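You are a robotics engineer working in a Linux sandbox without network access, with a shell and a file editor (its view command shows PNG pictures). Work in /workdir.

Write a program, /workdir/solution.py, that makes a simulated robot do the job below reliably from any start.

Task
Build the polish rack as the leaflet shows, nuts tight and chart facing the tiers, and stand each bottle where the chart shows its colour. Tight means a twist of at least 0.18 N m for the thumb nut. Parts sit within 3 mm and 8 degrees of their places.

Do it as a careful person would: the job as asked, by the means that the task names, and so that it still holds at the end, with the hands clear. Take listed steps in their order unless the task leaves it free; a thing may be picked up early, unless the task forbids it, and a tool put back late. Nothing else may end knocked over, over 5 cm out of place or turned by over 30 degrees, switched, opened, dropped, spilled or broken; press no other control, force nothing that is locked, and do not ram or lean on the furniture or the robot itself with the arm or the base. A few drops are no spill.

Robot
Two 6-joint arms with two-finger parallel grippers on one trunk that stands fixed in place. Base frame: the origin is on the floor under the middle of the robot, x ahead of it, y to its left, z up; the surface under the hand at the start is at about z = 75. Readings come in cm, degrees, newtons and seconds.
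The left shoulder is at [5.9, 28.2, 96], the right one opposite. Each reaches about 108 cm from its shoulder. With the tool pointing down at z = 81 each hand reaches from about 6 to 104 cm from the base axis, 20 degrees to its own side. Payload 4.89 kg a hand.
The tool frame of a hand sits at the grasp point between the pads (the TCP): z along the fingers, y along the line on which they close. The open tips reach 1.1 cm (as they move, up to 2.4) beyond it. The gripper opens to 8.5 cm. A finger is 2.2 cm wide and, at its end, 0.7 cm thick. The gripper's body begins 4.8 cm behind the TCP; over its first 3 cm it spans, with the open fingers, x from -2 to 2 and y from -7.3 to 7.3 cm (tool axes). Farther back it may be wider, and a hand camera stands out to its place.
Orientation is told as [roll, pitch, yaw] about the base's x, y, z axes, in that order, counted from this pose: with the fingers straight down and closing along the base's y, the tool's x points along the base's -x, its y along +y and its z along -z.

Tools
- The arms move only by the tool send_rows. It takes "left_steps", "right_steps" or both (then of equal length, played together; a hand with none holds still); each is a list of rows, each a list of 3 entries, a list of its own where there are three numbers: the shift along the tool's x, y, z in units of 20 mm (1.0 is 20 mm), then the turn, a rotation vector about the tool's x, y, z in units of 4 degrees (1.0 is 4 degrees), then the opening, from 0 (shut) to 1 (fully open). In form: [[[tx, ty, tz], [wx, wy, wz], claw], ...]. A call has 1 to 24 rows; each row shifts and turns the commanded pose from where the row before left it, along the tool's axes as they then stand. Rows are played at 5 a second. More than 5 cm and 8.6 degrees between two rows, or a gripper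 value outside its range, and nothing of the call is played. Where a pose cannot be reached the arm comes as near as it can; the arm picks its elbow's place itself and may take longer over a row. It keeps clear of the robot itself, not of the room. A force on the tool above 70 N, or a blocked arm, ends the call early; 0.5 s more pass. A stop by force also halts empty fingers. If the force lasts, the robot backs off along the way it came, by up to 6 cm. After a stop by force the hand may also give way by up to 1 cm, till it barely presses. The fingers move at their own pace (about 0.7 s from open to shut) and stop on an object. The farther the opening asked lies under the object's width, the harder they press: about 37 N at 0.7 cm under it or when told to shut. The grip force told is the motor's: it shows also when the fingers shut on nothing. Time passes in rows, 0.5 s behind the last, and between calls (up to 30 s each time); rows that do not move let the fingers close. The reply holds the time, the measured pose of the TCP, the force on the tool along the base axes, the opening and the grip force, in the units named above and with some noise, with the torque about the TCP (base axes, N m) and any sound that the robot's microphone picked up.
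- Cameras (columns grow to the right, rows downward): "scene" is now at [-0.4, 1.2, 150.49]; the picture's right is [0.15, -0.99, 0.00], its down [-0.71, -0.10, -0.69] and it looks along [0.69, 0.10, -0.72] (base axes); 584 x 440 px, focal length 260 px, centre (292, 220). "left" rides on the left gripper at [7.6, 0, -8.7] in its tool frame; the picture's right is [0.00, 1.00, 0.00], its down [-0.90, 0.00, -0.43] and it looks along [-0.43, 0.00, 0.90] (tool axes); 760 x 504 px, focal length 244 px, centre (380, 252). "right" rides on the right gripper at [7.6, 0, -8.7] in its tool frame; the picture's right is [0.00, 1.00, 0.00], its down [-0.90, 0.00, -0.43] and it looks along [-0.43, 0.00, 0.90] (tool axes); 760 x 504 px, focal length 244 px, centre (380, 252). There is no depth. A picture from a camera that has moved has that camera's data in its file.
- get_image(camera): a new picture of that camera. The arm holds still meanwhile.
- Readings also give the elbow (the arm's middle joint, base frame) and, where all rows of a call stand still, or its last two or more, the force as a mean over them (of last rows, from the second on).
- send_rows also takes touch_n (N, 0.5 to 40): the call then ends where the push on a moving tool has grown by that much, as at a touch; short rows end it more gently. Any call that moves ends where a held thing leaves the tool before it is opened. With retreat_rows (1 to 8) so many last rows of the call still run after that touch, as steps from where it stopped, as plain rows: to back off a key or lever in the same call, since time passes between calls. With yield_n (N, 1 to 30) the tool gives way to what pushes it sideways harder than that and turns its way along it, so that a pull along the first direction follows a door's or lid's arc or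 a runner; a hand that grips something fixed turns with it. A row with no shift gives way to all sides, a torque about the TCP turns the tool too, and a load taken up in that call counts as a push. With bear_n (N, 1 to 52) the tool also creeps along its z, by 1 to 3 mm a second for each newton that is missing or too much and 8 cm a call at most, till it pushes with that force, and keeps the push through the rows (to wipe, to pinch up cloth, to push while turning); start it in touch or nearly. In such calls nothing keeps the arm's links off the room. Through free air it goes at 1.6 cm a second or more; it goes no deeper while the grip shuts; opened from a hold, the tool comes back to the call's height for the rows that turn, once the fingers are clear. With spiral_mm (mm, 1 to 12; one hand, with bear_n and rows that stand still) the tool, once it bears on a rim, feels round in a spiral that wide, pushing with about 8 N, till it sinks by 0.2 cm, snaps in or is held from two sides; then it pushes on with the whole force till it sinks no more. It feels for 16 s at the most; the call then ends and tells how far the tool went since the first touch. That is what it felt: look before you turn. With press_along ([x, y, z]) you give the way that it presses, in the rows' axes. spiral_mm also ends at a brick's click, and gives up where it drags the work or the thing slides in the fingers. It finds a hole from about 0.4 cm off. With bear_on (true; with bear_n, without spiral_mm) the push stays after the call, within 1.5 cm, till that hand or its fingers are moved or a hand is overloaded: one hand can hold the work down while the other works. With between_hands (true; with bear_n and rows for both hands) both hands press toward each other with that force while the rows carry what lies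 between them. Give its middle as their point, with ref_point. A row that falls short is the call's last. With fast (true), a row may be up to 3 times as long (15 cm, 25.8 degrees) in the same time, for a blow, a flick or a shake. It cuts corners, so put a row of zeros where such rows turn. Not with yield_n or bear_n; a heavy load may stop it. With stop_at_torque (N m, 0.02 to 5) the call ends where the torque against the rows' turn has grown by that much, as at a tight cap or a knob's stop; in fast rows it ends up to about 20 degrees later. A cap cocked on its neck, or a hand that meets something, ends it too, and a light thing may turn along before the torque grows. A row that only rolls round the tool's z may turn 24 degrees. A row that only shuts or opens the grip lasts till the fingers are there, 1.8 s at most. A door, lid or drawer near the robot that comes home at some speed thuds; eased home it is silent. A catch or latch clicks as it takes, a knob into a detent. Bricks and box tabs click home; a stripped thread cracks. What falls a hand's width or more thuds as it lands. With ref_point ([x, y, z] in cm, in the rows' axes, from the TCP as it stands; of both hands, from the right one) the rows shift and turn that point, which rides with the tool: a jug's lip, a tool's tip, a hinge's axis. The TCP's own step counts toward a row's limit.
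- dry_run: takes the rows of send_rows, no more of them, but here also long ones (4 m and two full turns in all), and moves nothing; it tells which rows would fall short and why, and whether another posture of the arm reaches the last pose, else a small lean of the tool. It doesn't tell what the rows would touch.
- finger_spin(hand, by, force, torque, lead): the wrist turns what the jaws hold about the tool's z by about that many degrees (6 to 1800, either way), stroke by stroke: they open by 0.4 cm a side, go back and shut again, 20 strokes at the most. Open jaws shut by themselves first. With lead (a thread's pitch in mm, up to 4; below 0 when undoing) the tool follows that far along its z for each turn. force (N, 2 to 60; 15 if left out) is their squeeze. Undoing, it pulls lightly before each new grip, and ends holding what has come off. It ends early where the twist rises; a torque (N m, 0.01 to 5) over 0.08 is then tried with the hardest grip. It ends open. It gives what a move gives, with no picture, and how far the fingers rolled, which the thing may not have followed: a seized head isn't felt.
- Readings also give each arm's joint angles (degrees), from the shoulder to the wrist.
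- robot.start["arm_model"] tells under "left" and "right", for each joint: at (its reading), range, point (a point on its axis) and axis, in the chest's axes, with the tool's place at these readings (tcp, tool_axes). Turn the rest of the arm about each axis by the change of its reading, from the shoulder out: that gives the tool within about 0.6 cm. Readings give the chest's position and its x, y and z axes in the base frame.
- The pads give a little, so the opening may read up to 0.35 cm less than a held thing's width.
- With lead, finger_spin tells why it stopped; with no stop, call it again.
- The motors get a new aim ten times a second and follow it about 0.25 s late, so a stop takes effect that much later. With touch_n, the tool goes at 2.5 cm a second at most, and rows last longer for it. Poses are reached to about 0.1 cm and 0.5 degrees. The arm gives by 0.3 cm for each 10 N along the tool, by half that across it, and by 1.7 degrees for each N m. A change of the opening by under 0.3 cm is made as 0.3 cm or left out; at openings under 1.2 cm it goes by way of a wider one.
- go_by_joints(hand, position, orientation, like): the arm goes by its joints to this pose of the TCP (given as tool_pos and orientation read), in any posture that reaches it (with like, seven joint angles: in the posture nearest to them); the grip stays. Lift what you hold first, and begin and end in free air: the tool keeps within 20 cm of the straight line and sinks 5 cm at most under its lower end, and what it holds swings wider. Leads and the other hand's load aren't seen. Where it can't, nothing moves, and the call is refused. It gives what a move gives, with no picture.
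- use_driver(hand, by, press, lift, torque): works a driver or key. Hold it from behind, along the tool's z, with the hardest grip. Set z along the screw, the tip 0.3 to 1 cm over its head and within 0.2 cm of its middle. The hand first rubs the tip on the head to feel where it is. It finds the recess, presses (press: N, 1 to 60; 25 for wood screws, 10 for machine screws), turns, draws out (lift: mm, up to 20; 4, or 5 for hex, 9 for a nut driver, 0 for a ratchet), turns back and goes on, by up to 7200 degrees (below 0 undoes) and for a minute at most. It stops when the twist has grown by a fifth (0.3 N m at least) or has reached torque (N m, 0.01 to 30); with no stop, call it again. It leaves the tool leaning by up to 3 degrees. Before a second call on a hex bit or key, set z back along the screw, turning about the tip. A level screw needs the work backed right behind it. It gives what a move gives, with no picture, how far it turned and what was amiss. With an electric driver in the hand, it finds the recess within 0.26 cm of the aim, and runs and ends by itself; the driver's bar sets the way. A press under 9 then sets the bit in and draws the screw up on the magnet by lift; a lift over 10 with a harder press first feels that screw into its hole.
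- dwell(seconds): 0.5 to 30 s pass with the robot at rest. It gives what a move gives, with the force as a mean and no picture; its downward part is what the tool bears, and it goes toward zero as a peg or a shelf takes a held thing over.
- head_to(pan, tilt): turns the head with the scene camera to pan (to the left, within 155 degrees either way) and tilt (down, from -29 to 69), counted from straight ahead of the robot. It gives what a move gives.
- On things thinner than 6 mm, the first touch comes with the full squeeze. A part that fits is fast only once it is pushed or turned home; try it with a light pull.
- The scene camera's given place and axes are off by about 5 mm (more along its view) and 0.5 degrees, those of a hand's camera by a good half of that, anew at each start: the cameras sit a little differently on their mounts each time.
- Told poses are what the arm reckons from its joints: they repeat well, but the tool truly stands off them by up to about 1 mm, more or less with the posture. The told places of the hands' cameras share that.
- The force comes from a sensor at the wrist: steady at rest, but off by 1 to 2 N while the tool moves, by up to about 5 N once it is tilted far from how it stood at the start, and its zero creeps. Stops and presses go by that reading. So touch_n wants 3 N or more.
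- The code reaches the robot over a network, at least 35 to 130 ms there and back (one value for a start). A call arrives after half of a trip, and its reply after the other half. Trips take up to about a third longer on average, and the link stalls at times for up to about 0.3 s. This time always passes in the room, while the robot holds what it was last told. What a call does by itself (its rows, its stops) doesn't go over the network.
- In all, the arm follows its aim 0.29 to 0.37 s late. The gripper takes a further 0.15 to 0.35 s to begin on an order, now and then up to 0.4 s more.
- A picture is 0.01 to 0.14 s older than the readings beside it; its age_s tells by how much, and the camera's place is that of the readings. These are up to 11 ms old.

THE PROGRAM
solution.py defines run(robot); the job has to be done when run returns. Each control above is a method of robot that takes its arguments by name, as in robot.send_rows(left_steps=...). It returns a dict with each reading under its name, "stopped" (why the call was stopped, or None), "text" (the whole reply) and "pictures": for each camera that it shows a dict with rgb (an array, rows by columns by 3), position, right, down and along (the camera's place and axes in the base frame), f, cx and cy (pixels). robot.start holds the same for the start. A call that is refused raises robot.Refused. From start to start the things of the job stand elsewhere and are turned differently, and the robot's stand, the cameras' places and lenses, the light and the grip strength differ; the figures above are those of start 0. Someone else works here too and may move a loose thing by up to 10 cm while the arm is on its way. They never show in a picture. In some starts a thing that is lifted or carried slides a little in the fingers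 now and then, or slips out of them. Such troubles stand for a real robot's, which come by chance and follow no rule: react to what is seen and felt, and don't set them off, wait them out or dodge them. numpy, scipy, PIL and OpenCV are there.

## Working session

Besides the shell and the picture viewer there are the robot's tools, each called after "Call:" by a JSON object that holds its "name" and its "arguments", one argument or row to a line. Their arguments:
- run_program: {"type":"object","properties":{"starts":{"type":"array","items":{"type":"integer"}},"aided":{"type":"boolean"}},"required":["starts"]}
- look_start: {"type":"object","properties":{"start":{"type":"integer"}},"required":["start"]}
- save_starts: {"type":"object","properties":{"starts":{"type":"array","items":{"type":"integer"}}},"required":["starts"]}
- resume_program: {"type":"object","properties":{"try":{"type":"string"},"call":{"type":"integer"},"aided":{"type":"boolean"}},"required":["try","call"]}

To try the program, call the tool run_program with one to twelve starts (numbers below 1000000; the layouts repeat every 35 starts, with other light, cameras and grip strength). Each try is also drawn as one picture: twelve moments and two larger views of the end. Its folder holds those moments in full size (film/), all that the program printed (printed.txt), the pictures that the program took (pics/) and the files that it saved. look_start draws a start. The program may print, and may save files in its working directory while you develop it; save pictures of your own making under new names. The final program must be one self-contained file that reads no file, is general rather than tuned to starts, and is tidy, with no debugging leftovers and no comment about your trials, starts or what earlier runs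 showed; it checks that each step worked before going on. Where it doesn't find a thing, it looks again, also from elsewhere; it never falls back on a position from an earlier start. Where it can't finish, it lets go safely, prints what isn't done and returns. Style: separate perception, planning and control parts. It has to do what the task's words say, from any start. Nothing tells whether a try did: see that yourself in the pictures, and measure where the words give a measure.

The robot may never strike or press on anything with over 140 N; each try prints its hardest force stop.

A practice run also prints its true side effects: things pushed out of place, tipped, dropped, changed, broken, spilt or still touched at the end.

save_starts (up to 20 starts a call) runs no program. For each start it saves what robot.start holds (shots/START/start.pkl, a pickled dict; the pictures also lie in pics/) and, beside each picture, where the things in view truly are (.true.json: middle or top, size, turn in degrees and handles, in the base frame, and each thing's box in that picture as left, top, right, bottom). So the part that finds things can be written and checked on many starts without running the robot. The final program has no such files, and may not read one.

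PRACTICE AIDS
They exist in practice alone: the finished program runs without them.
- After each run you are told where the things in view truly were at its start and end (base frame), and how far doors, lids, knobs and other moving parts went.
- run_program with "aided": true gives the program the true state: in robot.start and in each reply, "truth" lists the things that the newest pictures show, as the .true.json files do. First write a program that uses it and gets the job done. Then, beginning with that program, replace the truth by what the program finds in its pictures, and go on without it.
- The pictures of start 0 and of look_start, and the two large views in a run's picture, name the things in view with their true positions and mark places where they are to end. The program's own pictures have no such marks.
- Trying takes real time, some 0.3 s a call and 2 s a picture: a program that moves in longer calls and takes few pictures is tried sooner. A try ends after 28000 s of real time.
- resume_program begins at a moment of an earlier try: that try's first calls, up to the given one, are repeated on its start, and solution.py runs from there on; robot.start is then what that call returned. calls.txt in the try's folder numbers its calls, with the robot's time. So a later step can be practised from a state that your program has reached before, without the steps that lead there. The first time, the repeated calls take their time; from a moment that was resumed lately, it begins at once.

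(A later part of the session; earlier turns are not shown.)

```bash
cd /workdir && cat dev/p1_geometry.py dev/p2_models.py
```

```text
"""Builds the polish rack and stands the bottles in it as its colour chart shows.

Lengths are in cm and poses are 4 x 4 matrices. The file has five parts:
geometry and part models, perception, planning, control, and the job itself.
"""
import functools
import itertools
from dataclasses import dataclass

import cv2
import numpy as np
from scipy import ndimage
from scipy.linalg import block_diag
from scipy.optimize import least_squares, linear_sum_assignment
from scipy.spatial import cKDTree
from scipy.spatial.transform import Rotation

# =============================================================================
# Geometry
# =============================================================================

X, Y, Z = np.eye(3)
POINTING_DOWN = np.diag([-1.0, 1.0, -1.0, 1.0])


def unit(vector):
    vector = np.asarray(vector, float)
    return vector / np.maximum(np.linalg.norm(vector, axis=-1, keepdims=True), 1e-9)


def shift(x=0.0, y=0.0, z=0.0):
    pose = np.eye(4)
    pose[:3, 3] = x, y, z
    return pose


def turn(axis, degrees):
    pose = np.eye(4)
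    pose[:3, :3] = Rotation.from_rotvec(unit(axis) * np.radians(degrees)).as_matrix()
    return pose


def pose_from_axes(position, x, y, z):
    pose = shift(*position)
    pose[:3, :3] = Rotation.from_matrix(np.column_stack([x, y, z])).as_matrix()
    return pose


def pose_along(position, z, x_hint):
    """A pose with the given z axis, whose x axis lies as near to the hint as it can."""
    z = unit(z)
    y = unit(np.cross(z, x_hint))
    return pose_from_axes(position, np.cross(y, z), y, z)


def level_pose(position, yaw):
    return shift(*position) @ turn(Z, yaw)


def pose_from_step(step):
    """A pose from three shifts and a rotation vector in radians."""
    pose = shift(*step[:3])
    pose[:3, :3] = Rotation.from_rotvec(step[3:]).as_matrix()
    return pose


def step_between(first, second):
    """The shift and rotation vector that lead from one pose to another, in the axes of the first."""
    change = inverse(first) @ second
    return np.r_[change[:3, 3], Rotation.from_matrix(change[:3, :3]).as_rotvec()]


def inverse(pose):
    result = np.eye(4)
    result[:3, :3] = pose[:3, :3].T
    result[:3, 3] = -pose[:3, :3].T @ pose[:3, 3]
    return result


def transform(pose, points):
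    return np.asarray(points, float) @ pose[:3, :3].T + pose[:3, 3]


def place_of(pose):
    return pose[:3, 3].copy()


def yaw_of(pose):
    return float(np.degrees(np.arctan2(pose[1, 0], pose[0, 0])))


def angle_between(first, second):
    return float(np.degrees(np.arccos(np.clip(unit(first) @ unit(second), -1, 1))))


def tilt_of(pose):
    return angle_between(pose[:3, 2], Z)


def distance(first, second):
    return float(np.linalg.norm(first[:3, 3] - second[:3, 3]))


def turn_between(first, second):
    return float(np.degrees(np.linalg.norm(step_between(first, second)[3:])))


def heading(yaw):
    return np.array([np.cos(np.radians(yaw)), np.sin(np.radians(yaw)), 0.0])


def wrapped(degrees):
    return (degrees + 180.0) % 360.0 - 180.0


def raised(pose, height):
    return shift(z=height) @ pose


# =============================================================================
# Models of the parts and of the hand
# =============================================================================
# In every part's own axes x runs to the back of the rack, y along its width, z up.

class Shape:
    """The solids of a part, the edges by which it shows in a picture, and core points that show its materials."""

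    SPACING = 0.3

    def __init__(self, name, materials=(), core=()):
        self.name = name
        self.materials = materials
        self.core = np.array(core, float)
        self.boxes = []
        self.lathes = []
        self.edges = np.zeros((0, 7, 3))

    def add_edge(self, points, tangents, face, other_face=None, brighter=False):
        """A face is (vector across it, its normal); `brighter` says the first face outshines its neighbour."""
        other_face = other_face or (np.zeros(3), np.zeros(3))
        columns = [points, tangents, *face, *other_face, np.full(3, float(brighter))]
        rows = np.stack([np.broadcast_to(column, np.shape(points)) for column in columns], axis=1)
        self.edges = np.concatenate([self.edges, rows])

    def add_line(self, start, end, face, other_face=None, brighter=False):
        start, end = np.array(start, float), np.array(end, float)
        count = max(2, round(np.linalg.norm(end - start) / self.SPACING + 0.01))
        shares = (np.arange(count)[:, None] + 1) / (count + 1)
        self.add_edge(start + shares * (end - start), unit(end - start), face, other_face, brighter)

    def add_circle(self, centre, radius, count, normal=Z, brighter=True):
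        first = unit(np.cross(Y, normal))
        angles = np.linspace(0, 2 * np.pi, count, endpoint=False)[:, None]
        outward = np.cos(angles) * first + np.sin(angles) * np.cross(normal, first)
        self.add_edge(centre + radius * outward, np.cross(normal, outward), (outward * 9, normal), brighter=brighter)

    def add_rim(self, corners, wall=None, brighter=False):
        """The rim of a level face, anticlockwise seen from above; clockwise, it is the rim of a slot."""
        corners = np.array(corners, float)
        for start, end in zip(corners, np.roll(corners, -1, axis=0)):
            inward = np.cross(Z, unit(end - start))
            wall_face = (-Z * wall, -inward) if wall else None
            self.add_line(start, end, (inward * 2, Z), wall_face, brighter)

    def add_plate(self, outline, thickness_axis):
        """A plate with the given outline on its middle plane, anticlockwise seen from where the axis points."""
        outline = np.array(outline, float)
        half = np.array(thickness_axis) / 2
        normal = unit(half)
        for before, start, end in zip(np.roll(outline, 1, axis=0), outline, np.roll(outline, -1, axis=0)):
            inward = np.cross(normal, unit(end - start))
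            for sign in (1, -1):
                self.add_line(start + sign * half, end + sign * half, (inward * 1.5, sign * normal), (-2 * sign * half, -inward))
            self.add_line(start - half, start + half, (end - start, -inward),
                          (before - start, -np.cross(normal, unit(start - before))))

    def add_box(self, low, high):
        self.boxes.append((np.array(low, float), np.array(high, float)))

    def add_lathe(self, x, y, profile):
        """An upright turned solid; the profile lists (height, radius)."""
        self.lathes.append((np.array([x, y, 0.0]), np.array(profile, float)))


def rectangle(half_x, half_y, z, y=0.0):
    return [(-half_x, y - half_y, z), (half_x, y - half_y, z), (half_x, y + half_y, z), (-half_x, y + half_y, z)]


def ring_points(radius, z, count):
    angles = np.linspace(0, 2 * np.pi, count, endpoint=False)
    return np.column_stack([radius * np.cos(angles), radius * np.sin(angles), np.full(count, z)])


TABLE_Z = 75.0
TRAY_Z = 75.9
TRAY_HALF = (10.35, 14.9)
HOLDER_Z = 77.5
HALF_SPAN = 8.3
BASE_HALF = (8.8, 11.0)
BASE_HEIGHT = 1.6
SLOT_HALF = (6.05, 0.65)
SIDE_THICKNESS = 1.2
TONGUE_HALF, TONGUE_DEPTH = 6.0, 1.2
SIDE_HALF = 8.2
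STEP_FRONTS = (-8.2, -3.6, 1.0, 5.6)
STEP_HEIGHTS = (1.5, 4.7, 7.9, 12.9)
PEG_XS = (-6.0, -1.4, 3.2)
PEG_RADIUS, PEG_HEIGHT = 0.4, 1.4
STUD_X, STUD_RADIUS, STUD_TOP = 6.9, 0.25, 15.1
TIER_HALF = (2.1, 9.5)
TIER_HEIGHT = 2.0
TIER_HOLE_RADIUS = 0.45
SOCKET_YS = (4.6, 0.0, -4.6)
SOCKET_RADIUS, SOCKET_DEPTH = 1.47, 1.5
BAR_HALF = (1.3, 9.5)
BAR_HEIGHT = 0.8
BAR_HOLE_RADIUS = 0.33
PANEL_HALF = (0.3, 4.1)
CHART_HEIGHT = 10.5
DOT_YS = (2.6, 0.0, -2.6)
DOT_HEIGHTS = (3.4, 5.5, 7.6)
DOT_RADIUS = 0.9
NUT_RADIUS, NUT_HEIGHT, NUT_HOLE_RADIUS = 1.28, 1.9, 0.29
COLLAR_RADIUS, COLLAR_HEIGHT = 0.75, 0.7
THREAD_PITCH = 0.08
BOTTLE_PROFILE = ((0.0, 1.23), (3.1, 1.37), (3.5, 1.33), (3.85, 1.05), (4.0, 0.86), (7.18, 0.785))
BOTTLE_HEIGHT, BOTTLE_RADIUS, CAP_RADIUS = 7.2, 1.4, 0.82


def base_shape():
    """Its origin is the middle of the top face."""
    shape = Shape("base", ("wood", "brass"), list(itertools.product((-7, 0, 7), (-10, -5, 0, 5, 10), [0])))
    shape.add_box((-BASE_HALF[0], -BASE_HALF[1], -BASE_HEIGHT), (*BASE_HALF, 0))
    shape.add_rim(rectangle(*BASE_HALF, 0), wall=BASE_HEIGHT)
    for y in (-HALF_SPAN, HALF_SPAN):
        shape.add_rim(rectangle(*SLOT_HALF, 0, y)[::-1], brighter=True)
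    return shape


def side_shape():
    """Its origin is the middle of the tongue's root."""
    shape = Shape("side", ("wood", "brass"), [(x, 0, z) for x, top in ((-2.5, 4), (2, 7), (4.5, 7), (6.9, 12))
                                              for z in (4, 7, 9.5, 12) if z <= top])
    half = SIDE_THICKNESS / 2
    outline = [(-SIDE_HALF, 0, 0), (SIDE_HALF, 0, 0)]
    backs = (*STEP_FRONTS[1:], SIDE_HALF)
    for front, back, height in list(zip(STEP_FRONTS, backs, STEP_HEIGHTS))[::-1]:
        outline += [(back, 0, height), (front, 0, height)]
        shape.add_box((front, -half, 0), (SIDE_HALF, half, height))
    shape.add_plate(outline, -Y * SIDE_THICKNESS)
    shape.add_box((-TONGUE_HALF, -half, -TONGUE_DEPTH), (TONGUE_HALF, half, 0.1))
    for x, z in zip(PEG_XS, STEP_HEIGHTS):
        shape.add_lathe(x, 0, [(z, PEG_RADIUS), (z + PEG_HEIGHT - 0.4, PEG_RADIUS), (z + PEG_HEIGHT, 0.22)])
    shape.add_box((STUD_X - STUD_RADIUS, -STUD_RADIUS, 0), (STUD_X + STUD_RADIUS, STUD_RADIUS, STUD_TOP))
    return shape


def tier_shape():
    """Its origin is the middle of the underside."""
    shape = Shape("tier", ("white",), list(itertools.product((-1.2, 1.2), (-8.5, -7, -2.3, 2.3, 7, 8.5), [1.8])))
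    shape.add_box((-TIER_HALF[0], -TIER_HALF[1], 0), (*TIER_HALF, TIER_HEIGHT))
    shape.add_rim(rectangle(*TIER_HALF, TIER_HEIGHT), wall=TIER_HEIGHT, brighter=True)
    for y in (-HALF_SPAN, HALF_SPAN):
        shape.add_circle(np.array([0, y, TIER_HEIGHT]), TIER_HOLE_RADIUS, 24)
    for y in SOCKET_YS:
        shape.add_circle(np.array([0, y, TIER_HEIGHT]), SOCKET_RADIUS, 36)
    return shape


def chart_shape():
    """Its origin is the middle of the bar's underside; the print faces along -x."""
    shape = Shape("chart", ("white",), list(itertools.product((-0.6, 0.6), (-9, -7, -5.5, 5.5, 7, 9), [0.7])))
    shape.add_box((-BAR_HALF[0], -BAR_HALF[1], 0), (*BAR_HALF, BAR_HEIGHT))
    shape.add_box((-PANEL_HALF[0], -PANEL_HALF[1], 0), (*PANEL_HALF, CHART_HEIGHT))
    shape.add_rim(rectangle(*BAR_HALF, BAR_HEIGHT), wall=BAR_HEIGHT, brighter=True)
    half = PANEL_HALF[1]
    shape.add_plate([(0, -half, 0.1), (0, half, 0.1), (0, half, CHART_HEIGHT), (0, -half, CHART_HEIGHT)],
                    X * 2 * PANEL_HALF[0])
    for y in (-HALF_SPAN, HALF_SPAN):
        shape.add_circle(np.array([0, y, BAR_HEIGHT]), BAR_HOLE_RADIUS, 28)
    for y, z in itertools.product(DOT_YS, DOT_HEIGHTS):
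        shape.add_circle(np.array([-PANEL_HALF[0], y, z]), DOT_RADIUS, 16, normal=-X, brighter=False)
    return shape


def nut_shape():
    shape = Shape("nut", ("brass", "yellow", "wood"), ring_points(0.8, 1.3, 8))
    shape.add_lathe(0, 0, [(0, COLLAR_RADIUS), (COLLAR_HEIGHT, COLLAR_RADIUS)])
    shape.add_lathe(0, 0, [(COLLAR_HEIGHT, NUT_RADIUS), (NUT_HEIGHT, NUT_RADIUS)])
    shape.add_circle(Z * NUT_HEIGHT, NUT_HOLE_RADIUS, 32)
    return shape


def bottle_shape():
    shape = Shape("bottle", core=[(0, 0, z) for z in (0.7, 1.5, 2.5, 3.3, 4.6, 5.2, 5.9, 6.6)])
    shape.add_lathe(0, 0, BOTTLE_PROFILE)
    return shape


def tray_shape():
    """Its origin is the middle of the top face."""
    shape = Shape("tray", ("table", "wood", "white"), list(itertools.product((-9, 0, 9), (-14, 0, 14), [-0.1])))
    shape.add_box((-TRAY_HALF[0], -TRAY_HALF[1], TABLE_Z - TRAY_Z), (*TRAY_HALF, 0))
    shape.add_rim(rectangle(*TRAY_HALF, 0))
    return shape


def leaflet_shape():
    """The leaflet on its stand, with a margin; its origin is the middle of its foot."""
    shape = Shape("leaflet")
    shape.add_box((0, -25, 0), (4, 25, 31))
    return shape


BASE, SIDE, TIER, CHART, NUT, BOTTLE, TRAY, LEAFLET = (make() for make in (
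    base_shape, side_shape, tier_shape, chart_shape, nut_shape, bottle_shape, tray_shape, leaflet_shape))

FULL_OPENING = 8.5
CAMERA_IN_TOOL = pose_from_axes((7.63, 0, -8.76), Y, (-0.903, 0, -0.43), (-0.43, 0, 0.903))


def tip_reach(opening):
    """How far the finger tips stand beyond the TCP."""
    link = 5.7
    return 2.4 - 0.93 * (link - np.sqrt(link ** 2 - (opening / 2 - 0.5) ** 2))


def finger_blocks(opening):
    """The fingers and the palm as blocks; each is two rectangles (half x, inner y, outer y, z) in tool axes."""
    gap, tip, share = opening / 2, tip_reach(opening), opening / FULL_OPENING
    elbow_y, elbow_z = 6.4 + 1.4 * share - 0.9 * share ** 2, -6.4 - 2.7 * share
    one_side = [
        ((1.1, gap, gap + 0.72, tip), (1.1, gap, gap + 0.72, tip - 3.75)),
        ((0.8, gap, gap + 1.35, tip - 0.6), (0.8, gap, gap + 1.35, tip - 4.2)),
        ((1.5, gap + 0.15, gap + 1.5, tip - 3.9), (1.5, gap + 0.15, gap + 3.1, tip - 4.9)),
        ((1.8, gap + 0.1, gap + 1.6, tip - 4.6), (1.95, 0.6, 2.2, -8.0)),
        ((1.6, gap + 1.8, gap + 3.2, tip - 4.9), (1.6, elbow_y - 1.6, elbow_y, elbow_z)),
        ((1.6, 3.0, elbow_y, elbow_z + 1.0), (1.6, 3.0, elbow_y, elbow_z - 0.6)),
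        ((1.9, 0.0, 2.2, -4.8), (2.0, 0.0, 4.1, -7.8)),
        ((2.0, 0.0, 4.1, -7.8), (2.2, 0.0, 3.8, -10.3)),
    ]
    return [np.array([[(sx * half_x, sign * y, z) for sx in (-1, 1) for y in (inner, outer)]
                      for half_x, inner, outer, z in block])
            for block in one_side for sign in (1, -1)]


def block_points(block, spacing):
    """Points along the edges of a block that is given as two rectangles."""
    corners = np.reshape(block, (8, 3))
    points = []
    for first, second in itertools.combinations(range(8), 2):
        if first ^ second in (1, 2, 4):
            count = int(np.linalg.norm(corners[first] - corners[second]) / spacing) + 2
            points.append(np.linspace(corners[first], corners[second], count))
    return np.concatenate(points)


def box_points(low, high, spacing):
    return block_points(list(itertools.product(*zip(low, high))), spacing)


@functools.cache
def hand_points(opening):
    """Points on the hand's surface, in tool axes."""
    blocks = finger_blocks(opening)
    return np.concatenate([
        *(block_points(block, 0.6) for block in blocks[:4]),
        *(block_points(block, 1.2) for block in blocks[4:]),
        *(ring_points(3.8, -z, 16) for z in (10.3, 12.5, 15, 18, 21)),
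        box_points((-5.5, -1.5, -12.3), (-2.9, 1.5, -8.3), 1.2),
        box_points((6.3, -1.5, -11.7), (9.9, 1.5, -8.1), 1.2)])


@functools.cache
def surface_points(shape):
    """Points on a part's surface, in its own axes."""
    boxes = [box_points(low, high, 1.2) for low, high in shape.boxes]
    rings = [centre + ring_points(radius, z, 8) for centre, profile in shape.lathes for z, radius in profile]
    return np.concatenate(boxes + rings)


def gap_to(item, points):
    """The least distance from the points to the item; below zero where one lies inside."""
    local = transform(inverse(item.pose), points)
    gaps = [np.abs(local - (low + high) / 2) - (high - low) / 2 for low, high in item.shape.boxes]
    for centre, profile in item.shape.lathes:
        radial = np.linalg.norm((local - centre)[:, :2], axis=1)
        for (bottom, lower), (top, upper) in zip(profile, profile[1:]):
            gaps.append(np.column_stack([radial - max(lower, upper),
                                         np.abs(local[:, 2] - (bottom + top) / 2) - (top - bottom) / 2]))
    return min(float((np.linalg.norm(np.maximum(gap, 0), axis=1) + np.minimum(gap.max(axis=1), 0)).min()) for gap in gaps)


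@functools.cache
def bounding_ball(shape):
    points = surface_points(shape)
    middle = (points.min(axis=0) + points.max(axis=0)) / 2
    return middle, float(np.linalg.norm(points - middle, axis=1).max())


def clearance(points, obstacles, enough=3.0):
    """The least gap between the points and the obstacles; it is not told beyond what is enough."""
    least = enough
    for item in obstacles:
        middle, radius = bounding_ball(item.shape)
        near = points[((points - transform(item.pose, middle)) ** 2).sum(axis=1) < (radius + max(least, 0)) ** 2]
        if len(near):
            least = min(least, gap_to(item, near))
    return least
```

```bash
cd /workdir && cat dev/p3_fit.py
```

```text
# =============================================================================
# Perception: pictures, and fitting a part's edges to them
# =============================================================================

@dataclass(eq=False)
class Item:
    """A part and where it is; once it is built in, its seat is its pose in the base's axes."""
    shape: Shape
    pose: np.ndarray
    colour: str = ""
    support: float = 0.0
    seat: np.ndarray | None = None

    @property
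    def place(self):
        return place_of(self.pose)

    @property
    def middle(self):
        return transform(self.pose, bounding_ball(self.shape)[0])

    @property
    def points(self):
        return transform(self.pose, surface_points(self.shape))

    @property
    def materials(self):
        return self.shape.materials or (self.colour,)

    def __str__(self):
        return f"{self.colour} {self.shape.name}".strip()


class Mount:
    """How far a camera truly sits from its stated place, in its own axes, and the tone in which it shows the table."""

    def __init__(self):
        self.error = np.eye(4)
        self.table_tone = np.array([0.11, -0.22, 5.2])


# Tones are logarithms of red / green, blue / green and brightness, counted from the table's tone.
PAINTS = {
    "red": (0.85, 0.17, -0.13), "orange": (0.5, -0.6, 0.02), "yellow": (0.06, -0.9, 0.07),
    "green": (-0.58, -0.41, -0.33), "teal": (-0.89, 0.16, -0.33), "blue": (-0.31, 0.79, -0.3),
    "purple": (0.3, 0.8, -0.48), "pink": (0.34, 0.37, 0.11), "black": (-0.02, 0.12, -1.2)}
SURFACES = [
    ("white", (-0.08, 0.15, 0.22)), ("white", (-0.1, 0.18, -0.2)), ("table", (0.0, 0.0, 0.0)),
    ("table", (0.0, -0.05, -0.45)), ("wood", (0.13, -0.21, 0.0)), ("wood", (0.21, -0.33, -0.25)),
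    ("wood", (0.2, -0.26, -0.7)), ("wood", (0.18, -0.12, -1.0)), ("brass", (0.15, -0.62, -0.35)),
    ("brass", (0.14, -0.45, -0.8)), ("other", (0.17, 0.13, 0.05)), ("other", (0.6, 0.42, -0.3))]
GLOSS = np.array([-0.06, 0.12, 0.1])
MATERIALS = list(PAINTS) + list(dict(SURFACES))


def tone_of(log_rgb):
    return np.stack([log_rgb[..., 0] - log_rgb[..., 1], log_rgb[..., 2] - log_rgb[..., 1], log_rgb.max(axis=-1)], axis=-1)


@functools.cache
def material_table():
    """The material that lies nearest to each tone, on a grid of 0.04 from -2 up."""
    glossy = [(name, 0.7 * np.array(tone) + 0.3 * GLOSS) for name, tone in PAINTS.items()]
    names, tones = zip(*PAINTS.items(), *glossy, *SURFACES)
    weights = np.array([1, 1, 0.3])
    grid = np.moveaxis(np.indices((100, 100, 100)), 0, -1) * 0.04 - 1.98
    nearest = cKDTree(np.array(tones) * weights).query(grid * weights)[1]
    return np.array([MATERIALS.index(name) for name in names], np.uint8)[nearest]


class View:
    """A picture with its camera; for a hand's camera, also with what the fingers hide."""

    def __init__(self, picture, mount, tool=None, opening=FULL_OPENING):
        self.rgb = np.asarray(picture["rgb"], np.float32)
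        self.log_rgb = np.log(self.rgb + 12)
        self.mount = mount
        self.stated = pose_from_axes(picture["position"], picture["right"], picture["down"], picture["along"])
        self.focal = picture["f"]
        self.centre = np.array([picture["cx"], picture["cy"]]) - 0.5
        self.tool = tool
        self.open = np.zeros(self.rgb.shape[:2], np.uint8)
        self.open[3:-3, 3:-3] = 1
        if tool is not None:
            for block in finger_blocks(opening):
                self.hide(transform(tool, block.reshape(-1, 3)))

    @property
    def camera(self):
        return self.stated @ self.mount.error

    @property
    def eye(self):
        return place_of(self.camera)

    def materials(self):
        """Each pixel's number in MATERIALS."""
        tones = tone_of(cv2.GaussianBlur(self.log_rgb, None, 0.7)) - self.mount.table_tone
        cells = np.clip((tones + 2) / 0.04, 0, 99).astype(int)
        return material_table()[cells[..., 0], cells[..., 1], cells[..., 2]]

    def project(self, points):
        """Pixels and depths of points."""
        local = transform(inverse(self.camera), points)
        depth = local[..., 2]
        return self.centre + self.focal * local[..., :2] / np.maximum(depth, 0.5)[..., None], depth

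    def rays(self, pixels):
        slopes = (np.asarray(pixels, float) - self.centre) / self.focal
        return unit(np.concatenate([slopes, np.ones_like(slopes[..., :1])], axis=-1) @ self.camera[:3, :3].T)

    def hide(self, points):
        hull = cv2.convexHull(np.round(self.project(points)[0]).astype(np.int32))
        cv2.fillConvexPoly(self.open, hull, 0)
        cv2.polylines(self.open, [hull], True, 0, 5)

    @staticmethod
    def sample(pixels, image, interpolation=cv2.INTER_LINEAR):
        flat = np.asarray(pixels, np.float32).reshape(-1, 2)
        padded = np.zeros((len(flat) // 512 + 1, 512, 2), np.float32)
        padded.reshape(-1, 2)[:len(flat)] = flat
        values = cv2.remap(image, padded, None, interpolation, borderMode=cv2.BORDER_CONSTANT)
        return values.reshape(-1, *image.shape[2:])[:len(flat)].reshape(*np.shape(pixels)[:-1], *image.shape[2:])

    def shows(self, points):
        pixels, depth = self.project(points)
        return (self.sample(pixels, self.open, cv2.INTER_NEAREST) > 0) & (depth > 1)


def hidden_by(item, eye, points, margin):
    """Which points the item's solids, grown by the margin, hide from the eye."""
    into_item = inverse(item.pose)
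    start = transform(into_item, eye)
    span = transform(into_item, points) - start
    span[np.abs(span) < 1e-9] = 1e-9
    hidden = np.zeros(len(points), bool)
    for low, high in item.shape.boxes:
        first, second = (low - margin - start) / span, (high + margin - start) / span
        enter, leave = np.minimum(first, second).max(axis=1), np.maximum(first, second).min(axis=1)
        hidden |= (enter < leave) & (enter < 1) & (leave > 0)
    for centre, profile in item.shape.lathes:
        offset = (start - centre)[:2]
        closest = -(span[:, :2] @ offset) / (span[:, :2] ** 2).sum(axis=1)
        for (bottom, lower), (top, upper) in zip(profile, profile[1:]):
            first, second = (bottom - start[2]) / span[:, 2], (top + min(margin, 0) - start[2]) / span[:, 2]
            enter, leave = np.maximum(np.minimum(first, second), 0), np.minimum(np.maximum(first, second), 1)
            miss = np.linalg.norm(offset + span[:, :2] * np.clip(closest, enter, leave)[:, None], axis=1)
            hidden |= (enter < leave) & (miss < min(lower, upper) + margin)
    return hidden


def lathe_outline(centre, profile, eye):
    """Edge rows for the outline of a turned solid as the eye sees it."""
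    toward = (eye - centre) * (1, 1, 0)
    reach = max(np.linalg.norm(toward), 1e-6)
    front, across = toward / reach, np.cross(Z, toward / reach)
    rows = []
    for (bottom, lower), (top, upper) in zip(profile, profile[1:]):
        slope = (upper - lower) / (top - bottom)
        for share in np.arange(0.5, (count := max(1, round((top - bottom) / 0.22)))) / count:
            z, radius = bottom + share * (top - bottom), lower + share * (upper - lower)
            cosine = (radius + slope * (eye[2] - z)) / reach
            for sign in (1, -1) if abs(cosine) < 0.9 else ():
                outward = cosine * front + sign * np.sqrt(1 - cosine ** 2) * across
                rows.append((centre + radius * outward + z * Z, unit(Z + slope * outward), -outward))
    for (z, radius), whole in ((profile[0], False), (profile[-1], eye[2] > profile[-1, 0])):
        for angle in np.linspace(0, 2 * np.pi, int(10 + 20 * radius), endpoint=False) if radius > 0.5 else ():
            outward = np.cos(angle) * front + np.sin(angle) * across
            facing = np.cos(angle) * reach > radius
            if whole or facing == ((z == profile[0, 0]) == (eye[2] > z)):
                rows.append((centre + radius * outward + z * Z, np.cross(Z, outward), -outward))
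    edges = np.zeros((len(rows), 7, 3))
    edges[:, :3] = np.reshape(rows, (-1, 3, 3))
    return edges


def visible_edges(view, item, blockers=()):
    """The item's edge points that the view can show: their numbers, places, picture normals and known contrast."""
    eye = transform(inverse(item.pose), view.eye)
    edges = np.concatenate([item.shape.edges, *(lathe_outline(*lathe, eye) for lathe in item.shape.lathes)])
    points = transform(item.pose, edges[:, 0])
    pixels, _ = view.project(points)

    def picture_step(vectors):
        return (view.project(points + 0.01 * vectors @ item.pose[:3, :3].T)[0] - pixels) * 100

    along = picture_step(edges[:, 1])
    normals = unit(along[:, ::-1] * (1, -1))
    widths = [(picture_step(edges[:, column]) * normals).sum(axis=1) for column in (2, 4)]
    normals *= np.where(widths[0] < 0, -1, 1)[:, None]
    facing = [((eye - edges[:, 0]) * edges[:, column]).sum(axis=1) > 0 for column in (3, 5)]
    usable = view.shows(points) & (facing[0] | facing[1] | ~edges[:, 3].any(axis=1))
    usable &= np.linalg.norm(along, axis=1) > 1.5
    for seen, width in zip(facing, widths):
        usable &= ~(seen & (np.abs(width) < 3.5) & (np.abs(width) > 0.4))
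    usable &= ~hidden_by(item, view.eye, points, -0.06)
    for other in blockers:
        if other is not item:
            usable &= ~hidden_by(other, view.eye, points, 0.08)
    numbers = np.flatnonzero(usable)
    return numbers, points[numbers], normals[numbers], (edges[numbers, 6, 0] > 0) & facing[0][numbers]


def search_edges(view, pixels, normals, rising, reach):
    """Offset along each normal to the best edge within reach, and that edge's strength."""
    offsets = np.arange(-reach - 3, reach + 3.1, 0.5)
    lines = pixels[:, None] + offsets[None, :, None] * normals[:, None]
    sideways = normals[:, None, ::-1] * (1, -1)
    profile = sum(view.sample(lines + k * sideways, view.rgb, cv2.INTER_CUBIC) for k in (-0.8, 0, 0.8)) / 3
    slope = ndimage.gaussian_filter1d(profile.reshape(*lines.shape[:2], -1), 1.6, axis=1, order=1, mode="nearest") * 2
    strength = np.sqrt((slope ** 2).mean(axis=2))
    peak = np.zeros(strength.shape, bool)
    peak[:, 1:-1] = (strength[:, 1:-1] >= strength[:, :-2]) & (strength[:, 1:-1] > strength[:, 2:])
    peak &= (np.abs(offsets) <= reach) & (~rising[:, None] | (slope.sum(axis=2) > 0))
    peak &= view.sample(lines, view.open, cv2.INTER_NEAREST) > 0
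    merit = peak * strength * np.exp(-(offsets / reach) ** 2)
    rows, best = np.arange(len(pixels)), np.clip(merit.argmax(axis=1), 1, len(offsets) - 2)
    before, at, after = (strength[rows, best + k] for k in (-1, 0, 1))
    fraction = np.clip(0.5 * (before - after) / np.minimum(before - 2 * at + after, -1e-6), -1, 1)
    return offsets[best] + 0.5 * fraction, at * (merit.max(axis=1) > 0)


def freedom(x=1e3, y=1e3, z=1e3, roll=1e3, pitch=1e3, yaw=1e3):
    """The stiffness that lets a fit move a part about so far (cm, degrees) along and about its own axes."""
    return np.diag(1 / np.array([x, y, z, *np.radians([roll, pitch, yaw])]) ** 2)


def freedom_about(frame, stiffness):
    """The same for a freedom that is meant along and about the axes of a frame, given in the part's axes."""
    rotation = frame[:3, :3].T
    change = np.block([[rotation, rotation @ np.cross(place_of(frame), np.eye(3))], [np.zeros((3, 3)), rotation]])
    return change.T @ stiffness @ change


FREE = freedom()
FLAT = freedom(z=0.004, roll=0.01, pitch=0.01)
LEVEL = freedom(roll=0.01, pitch=0.01)
MOUNT_FREEDOM = freedom(0.1, 0.1, 0.1, 0.2, 0.2, 0.2)
COARSE_TO_FINE = (9, 9, 6, 4, 3, 2, 2, 2)
FINE = (4, 3, 2, 2, 2)


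def fit(items, views, freedoms, reaches=COARSE_TO_FINE, blockers=(), mount=None):
    """Moves the items (and the camera mount, if given) till their edges lie on those in the views.

    Each item's support becomes the share of its visible edges that were found.
    """
    anchors = [item.pose.copy() for item in items]
    size = 6 * len(items) + 6
    stiffness = block_diag(*freedoms, MOUNT_FREEDOM)
    for reach in reaches:
        normal_matrix, gradient = stiffness.copy(), np.zeros(size)
        gradient[:-6] = np.concatenate([step_between(item.pose, anchor) for item, anchor in zip(items, anchors)])
        gradient[-6:] = step_between(mount.error, np.eye(4)) if mount else 0
        gradient = stiffness @ gradient
        for index, item in enumerate(items):
            found = total = 0
            columns = np.r_[6 * index:6 * index + 6, size - 6:size]
            for view in views:
                _, points, normals, rising = visible_edges(view, item, [*items, *blockers])
                if len(points) < 6:
                    continue
                offsets, strength = search_edges(view, view.project(points)[0], normals, rising, reach)
                found += np.sum((strength > 2.5) & (np.abs(offsets) < 1.0))
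                total += len(points)
                weights = np.clip((strength - 1.5) / 10, 0, 1) / (1 + (offsets / (0.2 * reach)) ** 2)
                slopes = edge_slopes(view, item, points, normals)
                slopes[:, 6:] *= view.mount is mount
                normal_matrix[np.ix_(columns, columns)] += slopes.T @ (slopes * weights[:, None])
                gradient[columns] += slopes.T @ (weights * offsets)
            item.support = found / max(total, 30)
        steps = np.linalg.solve(normal_matrix, gradient).reshape(-1, 6)
        for item, step in zip(items, steps):
            item.pose = item.pose @ pose_from_step(step)
        if mount:
            mount.error = mount.error @ pose_from_step(steps[-1])


def edge_slopes(view, item, points, normals):
    """Pixels that each edge point moves along its normal per unit step of the item, and of the camera."""
    local = transform(inverse(view.camera), points)
    in_camera = np.column_stack([normals, -(normals * local[:, :2]).sum(axis=1) / local[:, 2]])
    in_camera *= view.focal / local[:, 2:]
    in_item = in_camera @ view.camera[:3, :3].T @ item.pose[:3, :3]
    lever = transform(inverse(item.pose), points)
    return np.column_stack([in_item, np.cross(lever, in_item), -in_camera, -np.cross(local, in_camera)])
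```

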